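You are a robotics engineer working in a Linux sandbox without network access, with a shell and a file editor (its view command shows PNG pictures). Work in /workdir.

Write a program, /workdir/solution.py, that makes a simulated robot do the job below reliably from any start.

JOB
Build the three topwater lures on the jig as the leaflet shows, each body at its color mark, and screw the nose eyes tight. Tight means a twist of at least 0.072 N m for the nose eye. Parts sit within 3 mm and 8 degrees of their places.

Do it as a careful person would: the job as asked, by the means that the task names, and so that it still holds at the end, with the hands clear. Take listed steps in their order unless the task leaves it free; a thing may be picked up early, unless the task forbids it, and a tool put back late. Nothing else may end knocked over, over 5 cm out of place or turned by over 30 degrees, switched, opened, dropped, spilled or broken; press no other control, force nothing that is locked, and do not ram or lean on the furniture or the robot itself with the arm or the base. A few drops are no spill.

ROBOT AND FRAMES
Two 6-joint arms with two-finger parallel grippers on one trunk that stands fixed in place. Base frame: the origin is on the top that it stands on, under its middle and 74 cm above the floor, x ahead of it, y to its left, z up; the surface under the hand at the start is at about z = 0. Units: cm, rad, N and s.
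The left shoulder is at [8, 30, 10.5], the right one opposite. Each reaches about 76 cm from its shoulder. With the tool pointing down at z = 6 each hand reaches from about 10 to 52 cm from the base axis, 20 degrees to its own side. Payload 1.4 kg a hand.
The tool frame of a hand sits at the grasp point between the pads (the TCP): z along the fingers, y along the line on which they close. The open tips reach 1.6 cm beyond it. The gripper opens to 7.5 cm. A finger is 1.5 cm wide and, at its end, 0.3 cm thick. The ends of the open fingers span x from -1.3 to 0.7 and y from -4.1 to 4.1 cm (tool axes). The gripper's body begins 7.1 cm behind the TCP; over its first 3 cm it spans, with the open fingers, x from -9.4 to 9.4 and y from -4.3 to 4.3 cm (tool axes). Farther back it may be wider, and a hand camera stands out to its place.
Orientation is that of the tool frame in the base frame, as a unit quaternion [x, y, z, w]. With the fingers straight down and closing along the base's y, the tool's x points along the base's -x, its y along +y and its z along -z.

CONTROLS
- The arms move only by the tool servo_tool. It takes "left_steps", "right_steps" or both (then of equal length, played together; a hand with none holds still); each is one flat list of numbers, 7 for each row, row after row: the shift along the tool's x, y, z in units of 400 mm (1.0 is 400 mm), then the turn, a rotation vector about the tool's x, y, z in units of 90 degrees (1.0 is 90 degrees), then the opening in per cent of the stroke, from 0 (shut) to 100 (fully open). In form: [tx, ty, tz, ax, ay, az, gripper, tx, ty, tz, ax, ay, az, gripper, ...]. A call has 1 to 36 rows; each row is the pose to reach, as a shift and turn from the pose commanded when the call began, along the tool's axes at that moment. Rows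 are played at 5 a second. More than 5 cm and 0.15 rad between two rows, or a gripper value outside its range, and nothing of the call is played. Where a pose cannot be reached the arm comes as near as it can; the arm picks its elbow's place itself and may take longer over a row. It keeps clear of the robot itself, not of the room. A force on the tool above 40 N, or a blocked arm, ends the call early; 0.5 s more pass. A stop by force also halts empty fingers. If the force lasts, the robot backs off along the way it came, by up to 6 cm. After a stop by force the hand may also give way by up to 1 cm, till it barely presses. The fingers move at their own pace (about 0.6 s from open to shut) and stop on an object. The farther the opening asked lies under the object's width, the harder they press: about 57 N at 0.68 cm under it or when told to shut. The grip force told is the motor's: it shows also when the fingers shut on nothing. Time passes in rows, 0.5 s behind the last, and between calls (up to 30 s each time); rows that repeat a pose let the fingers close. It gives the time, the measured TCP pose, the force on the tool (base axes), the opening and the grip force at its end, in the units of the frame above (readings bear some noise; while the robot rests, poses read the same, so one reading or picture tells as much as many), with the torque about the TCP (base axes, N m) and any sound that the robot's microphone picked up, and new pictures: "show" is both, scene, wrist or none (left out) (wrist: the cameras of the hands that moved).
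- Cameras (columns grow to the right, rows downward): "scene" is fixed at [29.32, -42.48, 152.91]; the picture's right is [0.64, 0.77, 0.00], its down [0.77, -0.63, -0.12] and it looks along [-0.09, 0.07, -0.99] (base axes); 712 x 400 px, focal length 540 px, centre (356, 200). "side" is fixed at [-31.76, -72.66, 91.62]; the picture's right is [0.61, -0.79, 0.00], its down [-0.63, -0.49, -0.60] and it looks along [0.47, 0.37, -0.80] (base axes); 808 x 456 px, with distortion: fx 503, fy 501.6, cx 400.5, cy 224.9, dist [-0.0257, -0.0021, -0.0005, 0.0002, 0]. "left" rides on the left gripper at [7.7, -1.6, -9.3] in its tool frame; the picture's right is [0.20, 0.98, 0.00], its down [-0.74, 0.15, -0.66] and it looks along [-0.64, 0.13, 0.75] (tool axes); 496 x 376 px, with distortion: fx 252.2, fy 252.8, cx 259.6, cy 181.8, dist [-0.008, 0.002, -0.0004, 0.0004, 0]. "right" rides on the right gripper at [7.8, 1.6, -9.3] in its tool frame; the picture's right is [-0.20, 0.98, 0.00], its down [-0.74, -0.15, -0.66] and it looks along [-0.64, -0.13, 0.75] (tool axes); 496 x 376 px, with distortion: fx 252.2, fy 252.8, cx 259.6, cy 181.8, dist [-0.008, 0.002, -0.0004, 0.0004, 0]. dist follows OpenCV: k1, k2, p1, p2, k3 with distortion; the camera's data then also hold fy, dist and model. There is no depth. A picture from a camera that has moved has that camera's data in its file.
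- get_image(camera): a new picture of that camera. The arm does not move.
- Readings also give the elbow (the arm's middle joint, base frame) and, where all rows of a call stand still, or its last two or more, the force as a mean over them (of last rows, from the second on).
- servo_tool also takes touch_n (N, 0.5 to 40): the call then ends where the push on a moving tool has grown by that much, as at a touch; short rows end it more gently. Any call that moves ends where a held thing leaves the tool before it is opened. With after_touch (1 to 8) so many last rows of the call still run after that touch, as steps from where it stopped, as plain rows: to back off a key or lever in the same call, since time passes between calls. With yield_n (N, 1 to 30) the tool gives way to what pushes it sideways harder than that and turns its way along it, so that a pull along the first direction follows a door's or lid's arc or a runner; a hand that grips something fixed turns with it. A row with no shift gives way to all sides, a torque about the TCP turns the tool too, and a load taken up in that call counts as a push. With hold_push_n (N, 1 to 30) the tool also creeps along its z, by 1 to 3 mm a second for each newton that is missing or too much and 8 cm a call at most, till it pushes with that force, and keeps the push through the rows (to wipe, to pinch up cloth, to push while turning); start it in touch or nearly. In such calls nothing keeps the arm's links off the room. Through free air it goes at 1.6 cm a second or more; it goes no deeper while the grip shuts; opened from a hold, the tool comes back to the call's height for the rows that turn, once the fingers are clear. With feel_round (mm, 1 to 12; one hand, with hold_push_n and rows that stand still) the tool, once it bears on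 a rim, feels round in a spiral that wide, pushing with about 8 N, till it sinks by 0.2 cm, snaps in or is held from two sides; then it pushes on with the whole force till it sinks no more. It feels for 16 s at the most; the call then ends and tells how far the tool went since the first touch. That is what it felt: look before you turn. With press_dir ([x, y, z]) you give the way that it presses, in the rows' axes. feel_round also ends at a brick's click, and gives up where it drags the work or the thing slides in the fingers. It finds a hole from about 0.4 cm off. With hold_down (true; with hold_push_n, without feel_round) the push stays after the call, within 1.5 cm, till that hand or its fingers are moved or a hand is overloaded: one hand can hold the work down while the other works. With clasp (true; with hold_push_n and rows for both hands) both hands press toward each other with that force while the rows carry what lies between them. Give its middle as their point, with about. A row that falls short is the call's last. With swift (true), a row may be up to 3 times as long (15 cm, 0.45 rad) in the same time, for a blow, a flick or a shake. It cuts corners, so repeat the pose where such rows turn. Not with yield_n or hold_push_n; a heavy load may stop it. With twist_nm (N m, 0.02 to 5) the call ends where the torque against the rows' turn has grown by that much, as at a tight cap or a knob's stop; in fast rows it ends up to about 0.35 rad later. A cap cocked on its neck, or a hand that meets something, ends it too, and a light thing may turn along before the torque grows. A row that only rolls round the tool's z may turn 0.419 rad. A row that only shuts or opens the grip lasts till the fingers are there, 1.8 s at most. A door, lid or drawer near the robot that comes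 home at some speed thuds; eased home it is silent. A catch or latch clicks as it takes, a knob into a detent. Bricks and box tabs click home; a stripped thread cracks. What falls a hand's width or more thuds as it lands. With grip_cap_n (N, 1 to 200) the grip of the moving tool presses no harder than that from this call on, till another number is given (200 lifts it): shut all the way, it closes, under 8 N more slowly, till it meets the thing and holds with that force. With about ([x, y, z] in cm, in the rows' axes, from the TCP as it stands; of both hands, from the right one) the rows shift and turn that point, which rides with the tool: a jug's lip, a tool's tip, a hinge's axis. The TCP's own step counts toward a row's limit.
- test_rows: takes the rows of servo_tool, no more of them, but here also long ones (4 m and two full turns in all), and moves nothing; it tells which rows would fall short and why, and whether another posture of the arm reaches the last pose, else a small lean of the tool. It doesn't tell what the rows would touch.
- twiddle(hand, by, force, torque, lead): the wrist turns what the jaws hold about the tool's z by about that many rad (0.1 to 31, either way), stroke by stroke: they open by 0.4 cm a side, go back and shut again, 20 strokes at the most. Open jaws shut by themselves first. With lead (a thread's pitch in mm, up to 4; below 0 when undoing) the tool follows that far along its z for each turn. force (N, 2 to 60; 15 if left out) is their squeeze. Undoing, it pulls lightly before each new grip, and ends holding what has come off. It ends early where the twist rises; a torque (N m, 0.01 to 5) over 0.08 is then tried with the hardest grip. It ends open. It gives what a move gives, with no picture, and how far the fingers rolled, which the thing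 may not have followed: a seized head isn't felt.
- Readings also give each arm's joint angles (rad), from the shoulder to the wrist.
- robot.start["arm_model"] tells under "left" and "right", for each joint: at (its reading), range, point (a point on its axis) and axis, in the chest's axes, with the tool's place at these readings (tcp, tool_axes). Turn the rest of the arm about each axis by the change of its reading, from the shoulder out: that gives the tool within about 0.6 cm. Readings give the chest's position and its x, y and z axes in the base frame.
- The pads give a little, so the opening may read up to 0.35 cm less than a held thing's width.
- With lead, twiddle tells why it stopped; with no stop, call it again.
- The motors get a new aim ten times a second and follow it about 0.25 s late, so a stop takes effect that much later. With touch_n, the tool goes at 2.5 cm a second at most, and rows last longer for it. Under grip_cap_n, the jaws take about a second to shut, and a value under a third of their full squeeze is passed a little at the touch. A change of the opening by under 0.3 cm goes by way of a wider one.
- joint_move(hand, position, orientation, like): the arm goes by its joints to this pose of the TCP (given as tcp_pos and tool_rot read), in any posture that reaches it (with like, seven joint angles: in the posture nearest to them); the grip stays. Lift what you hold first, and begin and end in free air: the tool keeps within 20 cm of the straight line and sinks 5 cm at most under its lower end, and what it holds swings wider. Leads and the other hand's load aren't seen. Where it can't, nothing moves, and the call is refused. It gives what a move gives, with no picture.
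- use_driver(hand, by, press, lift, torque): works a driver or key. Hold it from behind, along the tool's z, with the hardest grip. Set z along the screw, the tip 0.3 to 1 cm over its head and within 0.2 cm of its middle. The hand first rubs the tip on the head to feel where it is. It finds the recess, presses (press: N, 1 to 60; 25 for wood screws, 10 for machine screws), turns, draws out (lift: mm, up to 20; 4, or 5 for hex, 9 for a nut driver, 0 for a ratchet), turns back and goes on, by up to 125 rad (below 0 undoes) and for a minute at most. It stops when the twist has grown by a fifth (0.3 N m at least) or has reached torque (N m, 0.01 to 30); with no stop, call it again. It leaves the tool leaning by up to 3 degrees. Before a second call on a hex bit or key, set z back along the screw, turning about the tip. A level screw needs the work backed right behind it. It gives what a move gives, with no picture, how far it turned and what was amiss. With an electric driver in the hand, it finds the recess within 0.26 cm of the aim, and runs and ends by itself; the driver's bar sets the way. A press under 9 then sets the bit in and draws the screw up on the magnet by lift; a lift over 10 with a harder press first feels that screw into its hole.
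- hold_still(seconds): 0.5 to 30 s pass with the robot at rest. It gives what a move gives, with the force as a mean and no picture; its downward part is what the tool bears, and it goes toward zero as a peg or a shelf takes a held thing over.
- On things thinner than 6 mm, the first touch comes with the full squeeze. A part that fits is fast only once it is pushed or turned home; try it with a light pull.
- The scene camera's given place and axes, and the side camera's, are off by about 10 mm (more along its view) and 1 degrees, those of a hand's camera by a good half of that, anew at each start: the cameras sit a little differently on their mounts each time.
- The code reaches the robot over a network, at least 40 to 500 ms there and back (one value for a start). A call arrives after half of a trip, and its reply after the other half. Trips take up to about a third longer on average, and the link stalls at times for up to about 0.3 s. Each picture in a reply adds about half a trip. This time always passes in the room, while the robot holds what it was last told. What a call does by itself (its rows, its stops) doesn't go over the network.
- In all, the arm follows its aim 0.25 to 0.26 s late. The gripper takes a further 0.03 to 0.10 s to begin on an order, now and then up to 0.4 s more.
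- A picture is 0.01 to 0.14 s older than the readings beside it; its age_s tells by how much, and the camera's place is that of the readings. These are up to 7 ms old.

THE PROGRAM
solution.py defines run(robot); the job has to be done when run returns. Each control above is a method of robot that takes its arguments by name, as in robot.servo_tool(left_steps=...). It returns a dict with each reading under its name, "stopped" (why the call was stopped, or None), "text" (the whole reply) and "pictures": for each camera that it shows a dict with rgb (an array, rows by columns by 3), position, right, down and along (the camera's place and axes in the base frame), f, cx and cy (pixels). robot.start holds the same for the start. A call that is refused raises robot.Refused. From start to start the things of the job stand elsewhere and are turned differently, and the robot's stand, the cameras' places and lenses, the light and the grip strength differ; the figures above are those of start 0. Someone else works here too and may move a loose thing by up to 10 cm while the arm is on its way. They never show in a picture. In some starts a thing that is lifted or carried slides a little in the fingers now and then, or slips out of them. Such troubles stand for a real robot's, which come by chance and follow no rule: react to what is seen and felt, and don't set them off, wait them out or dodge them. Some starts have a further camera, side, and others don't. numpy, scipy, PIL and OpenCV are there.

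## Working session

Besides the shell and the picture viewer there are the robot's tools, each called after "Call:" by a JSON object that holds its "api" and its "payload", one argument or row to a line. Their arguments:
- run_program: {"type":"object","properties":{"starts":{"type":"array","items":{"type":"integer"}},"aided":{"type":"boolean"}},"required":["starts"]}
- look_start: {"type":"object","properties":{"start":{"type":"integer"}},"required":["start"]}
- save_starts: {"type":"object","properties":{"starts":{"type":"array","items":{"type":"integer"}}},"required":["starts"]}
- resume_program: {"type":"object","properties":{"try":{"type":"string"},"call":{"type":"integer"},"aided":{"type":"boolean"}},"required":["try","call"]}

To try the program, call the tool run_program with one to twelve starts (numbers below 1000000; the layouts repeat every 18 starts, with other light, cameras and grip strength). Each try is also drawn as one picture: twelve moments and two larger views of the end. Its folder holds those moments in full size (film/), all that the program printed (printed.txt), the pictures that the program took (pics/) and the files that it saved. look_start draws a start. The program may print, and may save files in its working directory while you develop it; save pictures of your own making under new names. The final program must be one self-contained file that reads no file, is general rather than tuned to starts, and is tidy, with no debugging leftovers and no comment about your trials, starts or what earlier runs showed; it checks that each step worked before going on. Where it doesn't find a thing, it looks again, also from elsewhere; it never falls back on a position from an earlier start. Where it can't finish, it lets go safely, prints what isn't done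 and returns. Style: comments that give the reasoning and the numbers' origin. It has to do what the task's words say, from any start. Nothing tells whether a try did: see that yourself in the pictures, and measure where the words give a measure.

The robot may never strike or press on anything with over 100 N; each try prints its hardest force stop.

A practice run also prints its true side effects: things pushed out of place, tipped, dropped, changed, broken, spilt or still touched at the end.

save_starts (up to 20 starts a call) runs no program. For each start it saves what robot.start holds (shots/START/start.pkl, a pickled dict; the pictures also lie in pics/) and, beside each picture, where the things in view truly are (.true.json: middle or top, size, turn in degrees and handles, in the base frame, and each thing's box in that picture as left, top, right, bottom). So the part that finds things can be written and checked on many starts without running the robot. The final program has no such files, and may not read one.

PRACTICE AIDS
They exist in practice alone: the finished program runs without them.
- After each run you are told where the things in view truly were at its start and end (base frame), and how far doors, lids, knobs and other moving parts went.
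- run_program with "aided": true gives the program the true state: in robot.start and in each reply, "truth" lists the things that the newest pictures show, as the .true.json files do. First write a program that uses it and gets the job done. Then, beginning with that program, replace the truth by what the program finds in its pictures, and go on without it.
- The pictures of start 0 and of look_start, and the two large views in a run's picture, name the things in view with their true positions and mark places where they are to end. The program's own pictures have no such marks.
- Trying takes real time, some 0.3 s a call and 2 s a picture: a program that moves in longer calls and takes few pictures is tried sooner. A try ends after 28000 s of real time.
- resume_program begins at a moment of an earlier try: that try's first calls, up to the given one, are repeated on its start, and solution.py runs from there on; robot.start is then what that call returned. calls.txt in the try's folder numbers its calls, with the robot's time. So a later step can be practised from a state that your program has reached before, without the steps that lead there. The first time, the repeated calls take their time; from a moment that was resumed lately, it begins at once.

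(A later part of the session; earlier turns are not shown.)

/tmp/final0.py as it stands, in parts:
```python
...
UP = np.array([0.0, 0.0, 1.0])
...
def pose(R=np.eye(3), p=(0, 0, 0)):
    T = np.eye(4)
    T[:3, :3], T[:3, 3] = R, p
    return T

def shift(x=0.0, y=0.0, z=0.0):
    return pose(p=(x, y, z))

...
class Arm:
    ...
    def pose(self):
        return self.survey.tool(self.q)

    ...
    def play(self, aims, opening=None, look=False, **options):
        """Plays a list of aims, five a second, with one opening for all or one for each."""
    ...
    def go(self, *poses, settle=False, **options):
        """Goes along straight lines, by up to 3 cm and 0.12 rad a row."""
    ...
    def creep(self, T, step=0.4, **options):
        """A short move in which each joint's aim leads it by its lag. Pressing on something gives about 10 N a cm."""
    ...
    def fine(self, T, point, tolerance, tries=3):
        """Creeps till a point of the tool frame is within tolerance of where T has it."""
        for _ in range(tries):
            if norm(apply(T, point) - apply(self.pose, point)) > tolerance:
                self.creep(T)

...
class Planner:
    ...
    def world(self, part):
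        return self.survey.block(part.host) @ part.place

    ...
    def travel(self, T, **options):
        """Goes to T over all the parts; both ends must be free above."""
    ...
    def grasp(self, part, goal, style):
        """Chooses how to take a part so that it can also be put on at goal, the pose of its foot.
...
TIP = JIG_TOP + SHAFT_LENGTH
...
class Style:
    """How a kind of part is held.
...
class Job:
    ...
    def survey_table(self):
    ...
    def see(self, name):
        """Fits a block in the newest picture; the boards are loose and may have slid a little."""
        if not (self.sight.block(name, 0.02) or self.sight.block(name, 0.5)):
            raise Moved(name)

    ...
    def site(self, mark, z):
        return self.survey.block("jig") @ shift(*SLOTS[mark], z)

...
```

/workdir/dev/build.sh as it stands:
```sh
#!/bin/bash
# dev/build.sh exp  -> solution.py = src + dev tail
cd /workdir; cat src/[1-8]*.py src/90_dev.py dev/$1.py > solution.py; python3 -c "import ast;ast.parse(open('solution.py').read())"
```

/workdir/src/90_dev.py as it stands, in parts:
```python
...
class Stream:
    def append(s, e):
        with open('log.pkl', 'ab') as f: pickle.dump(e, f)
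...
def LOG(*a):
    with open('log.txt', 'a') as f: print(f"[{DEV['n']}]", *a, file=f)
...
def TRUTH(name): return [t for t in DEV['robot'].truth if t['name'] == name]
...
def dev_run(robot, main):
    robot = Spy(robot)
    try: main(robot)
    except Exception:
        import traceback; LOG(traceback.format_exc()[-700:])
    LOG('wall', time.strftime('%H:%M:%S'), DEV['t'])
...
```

View /workdir/pics/a.png

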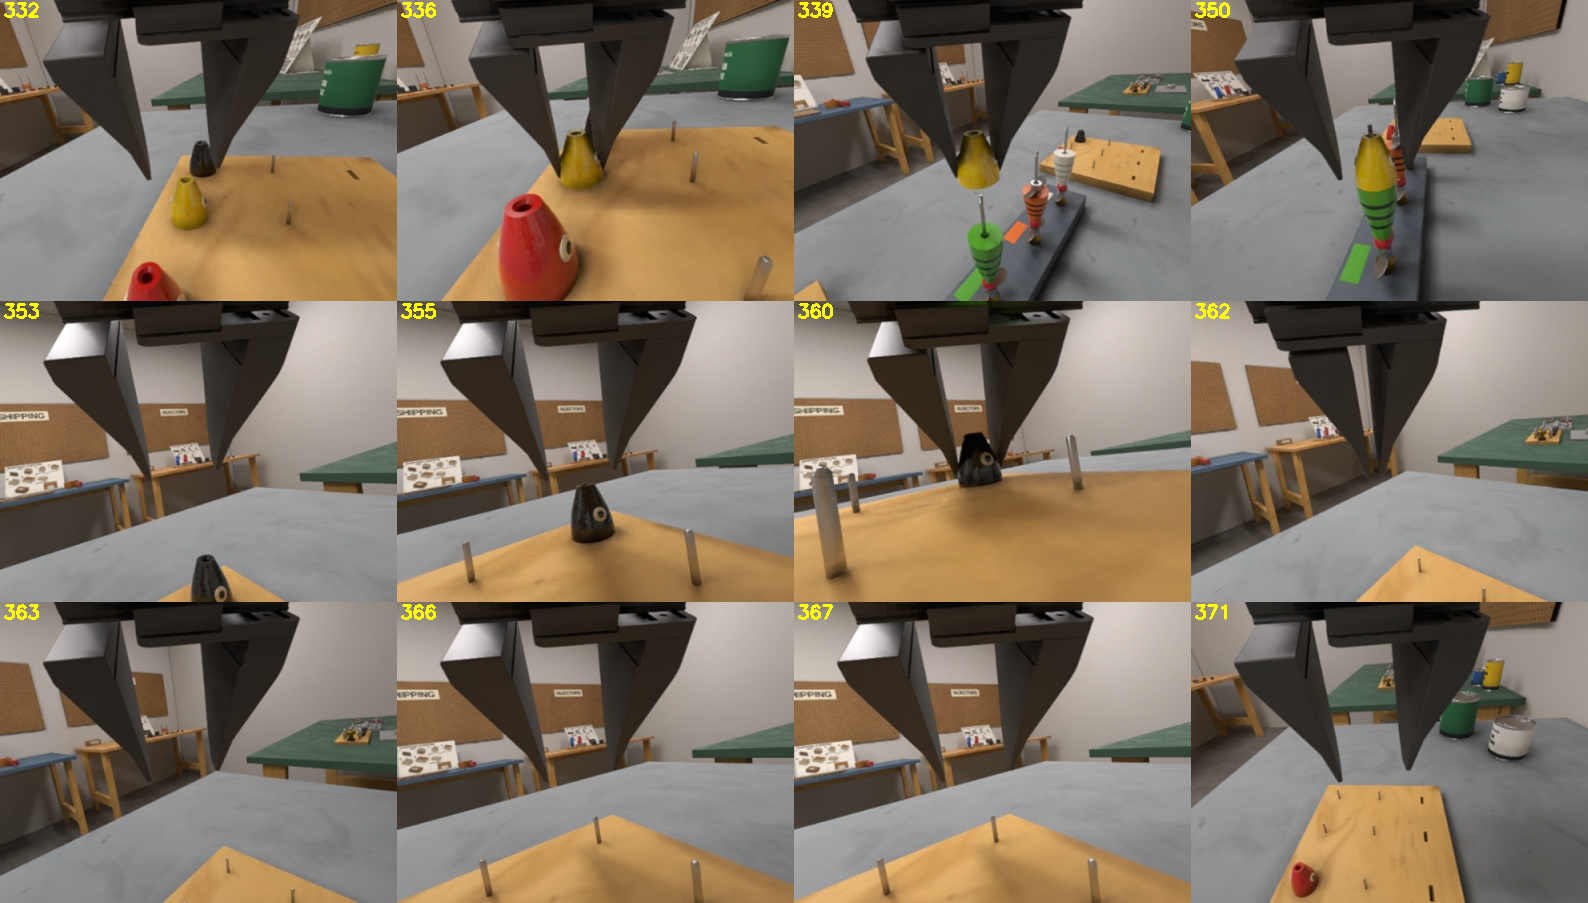

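```bash
cd /workdir
cat > dev/exp_head.py <<'E'

def main(robot):
    job = Job(robot); job.survey_table(); arm = job.arm
    part = [p for p in job.parts if p.kind == 'head' and p.tint == 'red'][0]
    for pitch in (50, 10):
      st = Style(part); st.pitches = (pitch,)
      grip0, _ = job.plan.grasp(part, job.site('white', TIP), st)
      first = True
      for back, dz, force in ((0, 0, 25), (.7, 0, 25), (0, 0, 12), (.7, 0, 12), (.7, .3, 25), (.35, 0, 25), (1.0, 0, 25), (0, .3, 12), (0, .3, 25), (.7, .55, 25)) if pitch > 20 else ((0, 0, 25), (0, 0, 12), (0, .3, 25), (0, .6, 25)):
        f = -grip0[:3, 0] * [1, 1, 0]; f /= norm(f)
        grip = shift(*(-back * f + dz * UP)) @ grip0
        tool = lambda z: shift(z=z) @ job.plan.world(part) @ grip
        try:
            if first: job.plan.travel(tool(4.5), opening=4.2, look=True); job.see('tall'); first = False
            arm.go(tool(3), settle=True, look=True); job.see('tall'); job.see('tall')
            arm.creep(tool(.3), step=.8); arm.creep(tool(0)); arm.fine(tool(0), (0, 0, 0), .1, 7)
            arm.grip(0, grip_cap_n=force, look=True); w = [arm.width]
            err = (arm.pose[:3, 3] - tool(0)[:3, 3]); t0 = TRUTH('red lure head')
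            arm.creep(shift(z=0.9) @ arm.pose, step=.6, look=True); w.append(arm.width); t1 = TRUTH('red lure head')
            for _ in range(4):
                arm.play([arm.aim] * 14, look=_ == 3); w.append(arm.width)
            t2 = TRUTH('red lure head')
            LOG('VAR', pitch, back, dz, force, 'err fwd %.2f z %.2f' % (err @ (job.plan.world(part)[:3, :3] @ f), err[2]), w, [(t[0]['centre'], t[0]['yaw'], t[0]['tilt']) for t in (t0, t1, t2) if t])
            arm.creep(tool(.1)); arm.grip(4.2)
        except Stuck as e:
            LOG('VAR', pitch, back, dz, force, 'STUCK', e); arm.grip(4.2); first = True
def run(robot): dev_run(robot, main)
E
dev/build.sh exp_head
```

```text
(no output)
```

Call:
{"api": "run_program", "payload": {
  "starts": [124,106],
  "aided": true
}}

```text
start 124: the program ran to its end; ended at 455 s after 200 calls; force stops 0; side effects: none; picture: runs/030_start124/film.png
truly, at the start (base frame, cm): lure jig middle [31.1, -32.5, 1.1], turned 135.0 degrees; lure shaft middle [50.1, -63.7, 7.2], turned 134.0 degrees; propeller middle [15.6, -7.6, 3.2], turned 135.0 degrees; red bead middle [25.3, -7.4, 3.3], turned 135.0 degrees; white lure body middle [50.3, -54.5, 4.3], turned 134.0 degrees; red lure head middle [50.5, -45.3, 3.4], turned 134.0 degrees; lure shaft middle [45.6, -59.0, 7.2], turned 134.0 degrees; propeller middle [10.8, -2.8, 3.2], turned 135.0 degrees; red bead middle [20.7, -2.8, 3.3], turned 135.0 degrees; orange lure body middle [45.8, -49.8, 3.8], turned 134.0 degrees; propeller middle [11.1, -12.1, 3.2], turned 135.0 degrees; black lure head middle [59.5, -54.7, 3.4], turned 134.0 degrees; lure shaft middle [41.1, -54.3, 7.2], turned 134.0 degrees; propeller middle [6.3, -7.3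, 3.2], turned 135.0 degrees; red bead middle [16.1, 1.8, 3.3], turned 135.0 degrees; green lure body middle [54.8, -59.2, 4.3], turned 134.0 degrees
truly, at the end (base frame, cm): lure jig middle [31.1, -32.5, 1.1], turned 135.0 degrees; lure shaft middle [50.0, -63.5, 7.2], turned 135.0 degrees; propeller middle [15.6, -7.6, 3.2], turned 135.0 degrees; red bead middle [25.3, -7.4, 3.3], turned 135.0 degrees; white lure body middle [50.1, -54.3, 4.3], turned 135.0 degrees; red lure head middle [50.2, -45.1, 3.4], turned 134.0 degrees; lure shaft middle [45.5, -58.9, 7.2], turned 135.0 degrees; propeller middle [10.8, -2.8, 3.2], turned 135.0 degrees; red bead middle [20.7, -2.8, 3.3], turned 135.0 degrees; orange lure body middle [45.5, -49.7, 3.8], turned 135.0 degrees; propeller middle [11.1, -12.1, 3.2], turned 135.0 degrees; black lure head middle [59.3, -54.4, 3.4], turned 134.0 degrees; lure shaft middle [40.9, -54.3, 7.2], turned 135.0 degrees; propeller middle [6.3, -7.3, 3.2], turned 135.0 degrees; red bead middle [16.1, 1.8, 3.3], turned 135.0 degrees; green lure body middle [54.6, -58.9, 4.3], turned 135.0 degrees

start 106: the program ran to its end; ended at 462 s after 188 calls; force stops 0; side effects: none; picture: runs/030_start106/film.png
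truly, at the start (base frame, cm): lure jig middle [31.1, -32.5, 1.1], turned 135.0 degrees; lure shaft middle [50.1, -63.7, 7.2], turned 134.0 degrees; propeller middle [15.6, -7.6, 3.2], turned 135.0 degrees; red bead middle [25.3, -7.4, 3.3], turned 135.0 degrees; white lure body middle [50.3, -54.5, 4.3], turned 134.0 degrees; red lure head middle [50.5, -45.3, 3.4], turned 134.0 degrees; lure shaft middle [45.6, -59.0, 7.2], turned 134.0 degrees; propeller middle [10.8, -2.8, 3.2], turned 135.0 degrees; red bead middle [20.7, -2.8, 3.3], turned 135.0 degrees; orange lure body middle [45.8, -49.8, 3.8], turned 134.0 degrees; propeller middle [11.1, -12.1, 3.2], turned 135.0 degrees; black lure head middle [59.5, -54.7, 3.4], turned 134.0 degrees; lure shaft middle [41.1, -54.3, 7.2], turned 134.0 degrees; propeller middle [6.3, -7.3, 3.2], turned 135.0 degrees; red bead middle [16.1, 1.8, 3.3], turned 135.0 degrees; green lure body middle [54.8, -59.2, 4.3], turned 134.0 degrees
truly, at the end (base frame, cm): lure jig middle [31.1, -32.5, 1.1], turned 135.0 degrees; lure shaft middle [50.0, -63.4, 7.2], turned 135.0 degrees; propeller middle [15.6, -7.6, 3.2], turned 135.0 degrees; red bead middle [25.3, -7.4, 3.3], turned 135.0 degrees; white lure body middle [50.1, -54.1, 4.3], turned 134.0 degrees; red lure head middle [50.1, -44.9, 3.4], turned 156.0 degrees; lure shaft middle [45.5, -58.7, 7.2], turned 135.0 degrees; propeller middle [10.8, -2.8, 3.2], turned 135.0 degrees; red bead middle [20.7, -2.8, 3.3], turned 135.0 degrees; orange lure body middle [45.6, -49.5, 3.8], turned 135.0 degrees; propeller middle [11.1, -12.1, 3.2], turned 135.0 degrees; black lure head middle [59.3, -54.3, 3.4], turned 134.0 degrees; lure shaft middle [40.9, -54.1, 7.2],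 turned 135.0 degrees; propeller middle [6.3, -7.3, 3.2], turned 135.0 degrees; red bead middle [16.1, 1.8, 3.3], turned 135.0 degrees; green lure body middle [54.7, -58.8, 4.3], turned 135.0 degrees
```

```bash
cd /workdir && cp dev/final_024.py solution.py; d=$(ls runs | tail -1 | cut -c1-3); for r in runs/${d}_*; do echo $r; grep -h "VAR\|grasp\|Error" $r/log.txt | cut -c1-230; done
```

```text
runs/030_start106
[6] grasp head red 0.75 [ 50. -24. -16.]
[23] VAR 50 0 0 25 err fwd -0.02 z 0.09 [2.28, 2.28, 2.28, 2.28, 2.28, 2.28] [([50.5, -45.3, 3.4], 134.0, 0), ([50.4, -45.3, 3.7], 134.0, 0), ([50.5, -45.3, 3.9], 134.0, 0)]
[34] VAR 50 0.7 0 25 err fwd -0.03 z 0.04 [2.37, 2.37, 2.37, 2.37, 2.37, 2.37] [([50.5, -45.3, 3.4], 134.0, 1), ([50.5, -45.3, 3.8], 134.0, 1), ([50.6, -45.3, 3.9], 134.0, 1)]
[46] VAR 50 0 0 12 err fwd -0.04 z -0.05 [2.36, 2.36, 2.36, 2.36, 2.36, 2.36] [([50.4, -45.3, 3.4], 133.0, 0), ([50.4, -45.3, 3.7], 133.0, 1), ([50.5, -45.3, 3.9], 133.0, 1)]
[57] VAR 50 0.7 0 12 err fwd -0.01 z -0.03 [2.38, 2.38, 2.38, 2.38, 2.38, 2.38] [([50.4, -45.3, 3.4], 133.0, 1), ([50.4, -45.3, 3.7], 133.0, 1), ([50.5, -45.3, 4.0], 133.0, 1)]
[68] VAR 50 0.7 0.3 25 err fwd 0.00 z 0.04 [2.26, 2.26, 2.26, 2.26, 2.26, 2.26] [([50.5, -45.3, 3.4], 133.0, 0), ([50.5, -45.3, 3.8], 133.0, 1), ([50.5, -45.3, 4.0], 133.0, 1)]
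[79] VAR 50 0.35 0 25 err fwd -0.05 z -0.04 [2.38, 2.38, 2.38, 2.38, 2.38, 2.38] [([50.5, -45.2, 3.4], 134.0, 0), ([50.5, -45.2, 3.8], 134.0, 0), ([50.6, -45.3, 4.0], 134.0, 0)]
[90] VAR 50 1.0 0 25 err fwd -0.02 z 0.08 [2.33, 2.33, 2.33, 2.33, 2.33, 2.33] [([50.6, -45.2, 3.4], 134.0, 1), ([50.5, -45.2, 3.8], 134.0, 1), ([50.6, -45.3, 4.0], 134.0, 1)]
[100] VAR 50 0 0.3 12 STUCK stopped in row 11 (right hand): the held thing left the tool; the commanded pose is now the measured one
[109] VAR 50 0 0.3 25 STUCK stopped in row 2 (right hand): the held thing left the tool; the commanded pose is now the measured one
[122] VAR 50 0.7 0.55 25 err fwd -0.05 z 0.05 [2.33, 2.33, 2.33, 2.33, 2.33, 2.33] [([50.2, -44.9, 3.4], 155.0, 0), ([50.2, -44.9, 3.8], 155.0, 0), ([50.3, -44.9, 4.0], 155.0, 0)]
[124] grasp head red 1.1 [ 10. -24. -16.]
[140] VAR 10 0 0 25 err fwd 0.07 z 0.08 [2.55, 2.55, 2.55, 2.55, 2.55, 2.55] [([50.2, -45.0, 3.4], 155.0, 0), ([50.2, -45.0, 4.0], 155.0, 0), ([50.2, -45.0, 4.1], 155.0, 0)]
[154] VAR 10 0 0 12 err fwd -0.12 z -0.08 [2.62, 2.62, 2.62, 2.62, 2.62, 2.62] [([50.1, -45.0, 3.4], 156.0, 0), ([50.2, -45.0, 4.3], 156.0, 0), ([50.2, -45.0, 4.4], 156.0, 0)]
[170] VAR 10 0 0.3 25 err fwd -0.01 z 0.08 [2.5, 2.5, 2.5, 2.5, 2.5, 2.5] [([50.1, -44.9, 3.4], 156.0, 0), ([50.1, -44.9, 3.9], 156.0, 0), ([50.2, -45.0, 4.4], 156.0, 0)]
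[186] VAR 10 0 0.6 25 err fwd -0.03 z -0.09 [2.48, 2.48, 2.48, 2.48, 2.48, 2.48] [([50.1, -44.9, 3.4], 156.0, 0), ([50.1, -44.9, 3.8], 156.0, 0), ([50.2, -44.9, 3.9], 156.0, 0)]
runs/030_start124
[6] grasp head red 0.75 [ 50. -25. -16.]
[23] VAR 50 0 0 25 err fwd -0.08 z -0.11 [2.34, 2.34, 2.34, 2.34, 2.33, 2.33] [([50.5, -45.3, 3.4], 134.0, 0), ([50.5, -45.2, 3.6], 134.0, 0), ([50.5, -45.3, 3.8], 134.0, 0)]
[37] VAR 50 0.7 0 25 err fwd 0.03 z 0.11 [2.35, 2.35, 2.35, 2.35, 2.35, 2.35] [([50.5, -45.2, 3.4], 135.0, 0), ([50.4, -45.2, 3.7], 135.0, 1), ([50.5, -45.3, 4.0], 135.0, 0)]
[49] VAR 50 0 0 12 err fwd -0.07 z -0.10 [2.34, 2.34, 2.34, 2.34, 2.34, 2.34] [([50.5, -45.2, 3.4], 135.0, 0), ([50.4, -45.2, 3.7], 135.0, 1), ([50.5, -45.3, 3.9], 135.0, 0)]
[61] VAR 50 0.7 0 12 err fwd 0.01 z -0.06 [2.42, 2.42, 2.42, 2.42, 2.42, 2.42] [([50.5, -45.3, 3.4], 135.0, 0), ([50.4, -45.3, 3.7], 135.0, 1), ([50.5, -45.3, 4.0], 135.0, 0)]
[72] VAR 50 0.7 0.3 25 err fwd 0.06 z 0.01 [2.29, 2.29, 2.29, 2.29, 2.29, 2.29] [([50.4, -45.2, 3.4], 135.0, 0), ([50.4, -45.2, 3.8], 135.0, 0), ([50.5, -45.2, 4.0], 135.0, 0)]
[89] VAR 50 0.35 0 25 err fwd -0.06 z 0.00 [2.4, 2.4, 2.4, 2.4, 2.4, 2.4] [([50.4, -45.2, 3.4], 135.0, 0), ([50.3, -45.2, 3.7], 135.0, 0), ([50.4, -45.3, 3.9], 135.0, 0)]
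[101] VAR 50 1.0 0 25 err fwd -0.01 z -0.10 [2.35, 2.34, 2.34, 2.34, 2.34, 2.34] [([50.4, -45.3, 3.4], 135.0, 1), ([50.3, -45.3, 3.8], 135.0, 1), ([50.4, -45.3, 4.0], 135.0, 1)]
[113] VAR 50 0 0.3 12 err fwd 0.06 z 0.01 [2.23, 2.23, 2.23, 2.23, 2.23, 2.23] [([50.4, -45.2, 3.4], 135.0, 0), ([50.4, -45.2, 3.6], 135.0, 0), ([50.4, -45.2, 3.9], 135.0, 0)]
[124] VAR 50 0 0.3 25 err fwd 0.02 z -0.01 [2.16, 2.16, 2.16, 2.16, 2.16, 2.16] [([50.4, -45.2, 3.4], 136.0, 0), ([50.3, -45.2, 3.7], 135.0, 0), ([50.4, -45.2, 4.0], 135.0, 0)]
[135] VAR 50 0.7 0.55 25 err fwd 0.02 z 0.01 [2.22, 2.22, 2.22, 2.22, 2.22, 2.22] [([50.3, -45.2, 3.4], 136.0, 1), ([50.3, -45.2, 3.8], 136.0, 1), ([50.4, -45.2, 4.0], 136.0, 1)]
[137] grasp head red 1.1 [ 10. -24. -16.]
[149] VAR 10 0 0 25 err fwd -0.07 z 0.02 [2.41, 2.41, 2.41, 2.4, 2.4, 2.4] [([50.3, -45.2, 3.4], 135.0, 0), ([50.4, -45.2, 4.3], 135.0, 0), ([50.4, -45.2, 4.3], 135.0, 0)]
[167] VAR 10 0 0 12 err fwd 0.22 z -0.03 [2.43, 2.43, 2.42, 2.42, 2.42, 2.42] [([50.3, -45.1, 3.5], 134.0, 0), ([50.3, -45.2, 3.9], 134.0, 0), ([50.4, -45.2, 3.9], 134.0, 1)]
[180] VAR 10 0 0.3 25 err fwd -0.08 z -0.02 [2.32, 2.32, 2.32, 2.31, 2.31, 2.31] [([50.1, -45.1, 3.4], 134.0, 0), ([50.1, -45.1, 3.5], 134.0, 0), ([50.2, -45.1, 4.3], 134.0, 0)]
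[198] VAR 10 0 0.6 25 err fwd -0.11 z -0.10 [2.27, 2.27, 2.27, 2.27, 2.27, 2.27] [([50.1, -45.2, 3.4], 134.0, 1), ([50.1, -45.1, 3.8], 134.0, 1), ([50.1, -45.1, 3.9], 134.0, 1)]
```

```bash
cd /workdir; ls; ls src dev; wc -l src/*
```

```text
dev
pics
runs
shots
solution.py
src
start0
dev:
A.txt
B.txt
base0.py
base1.py
build.sh
bundle.py
c1.py
c2.py
c3.py
calls.py
cases.py
d1.py
ends.py
err_A.pkl
err_B.pkl
err_jig.pkl
exp1.py
exp2.py
exp3.py
exp4.py
exp_head.py
final.sh
final_021.py
final_024.py
fing.pkl
fing.py
full.py
g1.py
g2.py
g3.py
h1.py
h2.py
held.py
hv.py
join.py
kin.py
last.sh
lib.py
mock.py
mont.py
moved.py
mv.py
pp.py
pull.py
py
r1.py
r2.py
recs.py
resume.txt
s1.py
s2.py
s3.py
s4.py
slides.py
snap.py
t1.py
t10.py
t11.py
t2.py
t3.py
t4.py
t5.py
t6.py
t7.py
t8.py
t9.py
view.py
vis0.py
yaws.py
zoom.py

src:
10_geom.py
20_models.py
30_vision.py
35_scene.py
40_arm.py
50_sight.py
60_plan.py
70_job.py
90_dev.py
   86 src/10_geom.py
  220 src/20_models.py
  127 src/30_vision.py
   42 src/35_scene.py
  253 src/40_arm.py
  122 src/50_sight.py
  137 src/60_plan.py
  518 src/70_job.py
   56 src/90_dev.py
 1561 total
```

```bash
cd /workdir; cat src/60_plan*
```

```text
# ---------------------------------------------------------------- where the hand may go

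class Planner:
    """Keeps the hand clear of the parts and of the robot, and chooses grasps."""

    def __init__(self, arm, parts):
        self.arm, self.parts, self.survey, self.chain = arm, parts, arm.survey, arm.chain

    def world(self, part):
        return self.survey.block(part.host) @ part.place

    @staticmethod
    def balls(part):
        """Balls (centre, radius) that fill a part, in its frame."""
        z = np.arange(-TAIL if part.kind == "shaft" else 0, part.height + 0.01, 0.5)
        radius = np.where(z <= part.shape.height, part.shape.radius(z), 0.75 if part.kind == "eye" else ROD)
        out = [[0, 0, h, r] for h, r in zip(z, radius)]
        if part.kind == "propeller":
            out += [[x, 0, 0.5, 0.5] for x in (-1.9, -1.1, 1.1, 1.9)]
        return np.array(out, float)

    def obstacles(self, skip=()):
        out = [[[0, 0, z, 5.5 if z < 7 else 3] for z in range(0, 50, 3)]]       # the mast
        for part in self.parts:
            if part.host in BLOCKS and part not in skip:
                balls = self.balls(part)
                out.append(np.c_[apply(self.world(part), balls[:, :3]), balls[:, 3]])
        return np.concatenate(out)

    def clearance(self, T, width, obstacles):
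        """Gaps from the obstacles to the fingers and to the gripper's body, at least."""
        local = apply(inv(T), obstacles[:, :3])
        gaps = [((local @ hull[:, :3].T + hull[:, 3]).max(1) - obstacles[:, 3]).min()
                for hull in finger_hulls(width) + [BODY]]
        return min(gaps[:4]), gaps[4]

    def reachable(self, T):
        """Room in rad to the joints' limits; below zero also where the camera would meet the shoulder."""
        q = self.survey.angles(T)
        room = self.chain.room(q)
        if room > 0:
            # test_rows refuses poses with the camera within about 6.5 cm of the shoulder.
            shoulder = apply(shift(*self.chain.points[0]) @ spin(q[0] - self.chain.rest[0]),
                             self.chain.points[1] - self.chain.points[0])
            room = min(room, (norm(apply(T, CAMERA[:3, 3]) - shoulder) - 7.6) / 10)
        return room

    def margin(self, T, width, obstacles):
        """How comfortable a pose is: 1 is enough, below 0 it is out of reach or touches something."""
        fingers, body = self.clearance(T, width, obstacles)
        gaps = min(fingers / 0.8, body / 1.0)
        return gaps if gaps < 0 else min(gaps, self.reachable(T) / 0.05)

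    def at(self, r, bearing, z, yaw):
        """The least pitched pose at this place, or else nearer, that is well in reach.

        The wrist's limit lets an upright hand get only some 16 cm high; a pitched one gets higher and farther.
        """
        for radius in np.arange(r, 13, -3):
            p = np.r_[self.chain.points[0, :2] + radius * np.array([np.cos(bearing), np.sin(bearing)]), z]
            for pitch in deg([0, 5, 10, 14, 18, 22, 26, 30, 35]):
                if self.reachable(pointing_down(p, yaw, pitch)) > 0.05:
                    return pointing_down(p, yaw, pitch)
        raise Stuck("a place is out of reach")

    def cruise(self):
        """Height at which the fingertips and the held part pass 1.5 cm over all the parts."""
        hang = max([FINGERTIP] + [norm(apply(p.place, self.balls(p)[0, :3])) for p in self.parts if p.host == "hand"])
        return max(self.world(p)[2, 3] + p.height for p in self.parts if p.host in BLOCKS) + hang + 1.5

    def lifted(self, T, height):
        """T moved straight up toward a height, as far as it stays in reach."""
        for z in np.arange(height - T[2, 3], 0.5, -1.0):
            if self.reachable(shift(z=z) @ T) > 0.03:
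                return shift(z=z) @ T
        return T

    def way_up(self, T):
        """Poses that lead from T straight up and then in to where the hand can swing round."""
        height = self.cruise()
        r, bearing = self.chain.polar(T[:3, 3])
        yaw = bearing + np.clip(wrap(heading(T) + np.pi - bearing), -0.5, 0.5)
        way = [self.lifted(T, height), self.at(max(r, 17), bearing, height, yaw)]
        # Tall things such as the leaflet stand beyond the work, so the hand swings within 28 cm.
        return way + ([self.at(28, bearing, height, yaw)] if r > 30 else [])

    def travel(self, T, **options):
        """Goes to T over all the parts; both ends must be free above."""
        arm = self.arm
        up, down = self.way_up(arm.pose), self.way_up(T)
        if not arm.aim_known:
            arm.go(*up)
            arm.jump(up[-1])
            up = up[-1:]
        qa, qb = self.survey.angles(up[-1]), self.survey.angles(down[-1])
        n = int(np.abs(qb - qa).max() / 0.3) + 1
        arm.go(*up, *[self.survey.tool(qa + (qb - qa) * i / n) for i in range(1, n)], *down[::-1], T, **options)

    def grasp(self, part, goal, style):
        """Chooses how to take a part so that it can also be put on at goal, the pose of its foot.

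        Returns the tool's pose in the part's frame and the turn about the part's axis at the goal.
        """
        here, obstacles = self.world(part), self.obstacles(skip=[part])
        best = (-9, None, None)

        def yaws(T, turns):
            return [a for a in turns if abs(wrap(heading(T) + a - self.chain.polar(T[:3, 3])[1])) < 1.75]

        def rate(T, grip, lifts):
            tools = [shift(z=z) @ T @ grip for z in lifts]
            aside = abs(wrap(heading(tools[0]) + np.pi - self.chain.polar(T[:3, 3])[1]))
            return min(1, *(self.margin(tool, style.opening, obstacles) for tool in tools)) - 0.1 * aside

        circle = deg(np.arange(0, 360, 10))
        sides = deg(np.r_[style.sides, np.add(style.sides, 180)])
        for pitch in deg(style.pitches):
            grips = {a: pointing_down(UP * style.height, a, pitch) for a in np.r_[circle, sides]}
            taking = {a: rate(here, grips[a], (0, style.lift)) for a in yaws(here, sides)}
            if max(taking.values(), default=-1) < 0:
                continue
            putting = {b: rate(goal, grips[b], style.travel) for b in yaws(goal, circle)}
            for a, first in taking.items():
                for b, second in putting.items():
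                    if part.kind == "shaft" and abs(wrap(b - a, np.pi)) > 0.01:     # the tail eye must meet the slot
                        continue
                    score = min(first, second) + 0.2 * max(first, second) - 0.5 * pitch
                    if score > best[0]:
                        best = (score, grips[a], b - a)
            if best[0] > 0.8:
                break
        LOG("grasp", part.kind, part.tint, round(best[0], 2), best[1] is not None and np.degrees([np.arccos(-best[1][2, 2]), wrap(heading(here @ best[1]) + np.pi), wrap(heading(goal @ best[1]) + best[2] + np.pi)]).round())  # DEV
        if best[0] < -0.1:
            raise Stuck(f"no way to take the {part.kind}")
        return best[1:]
```

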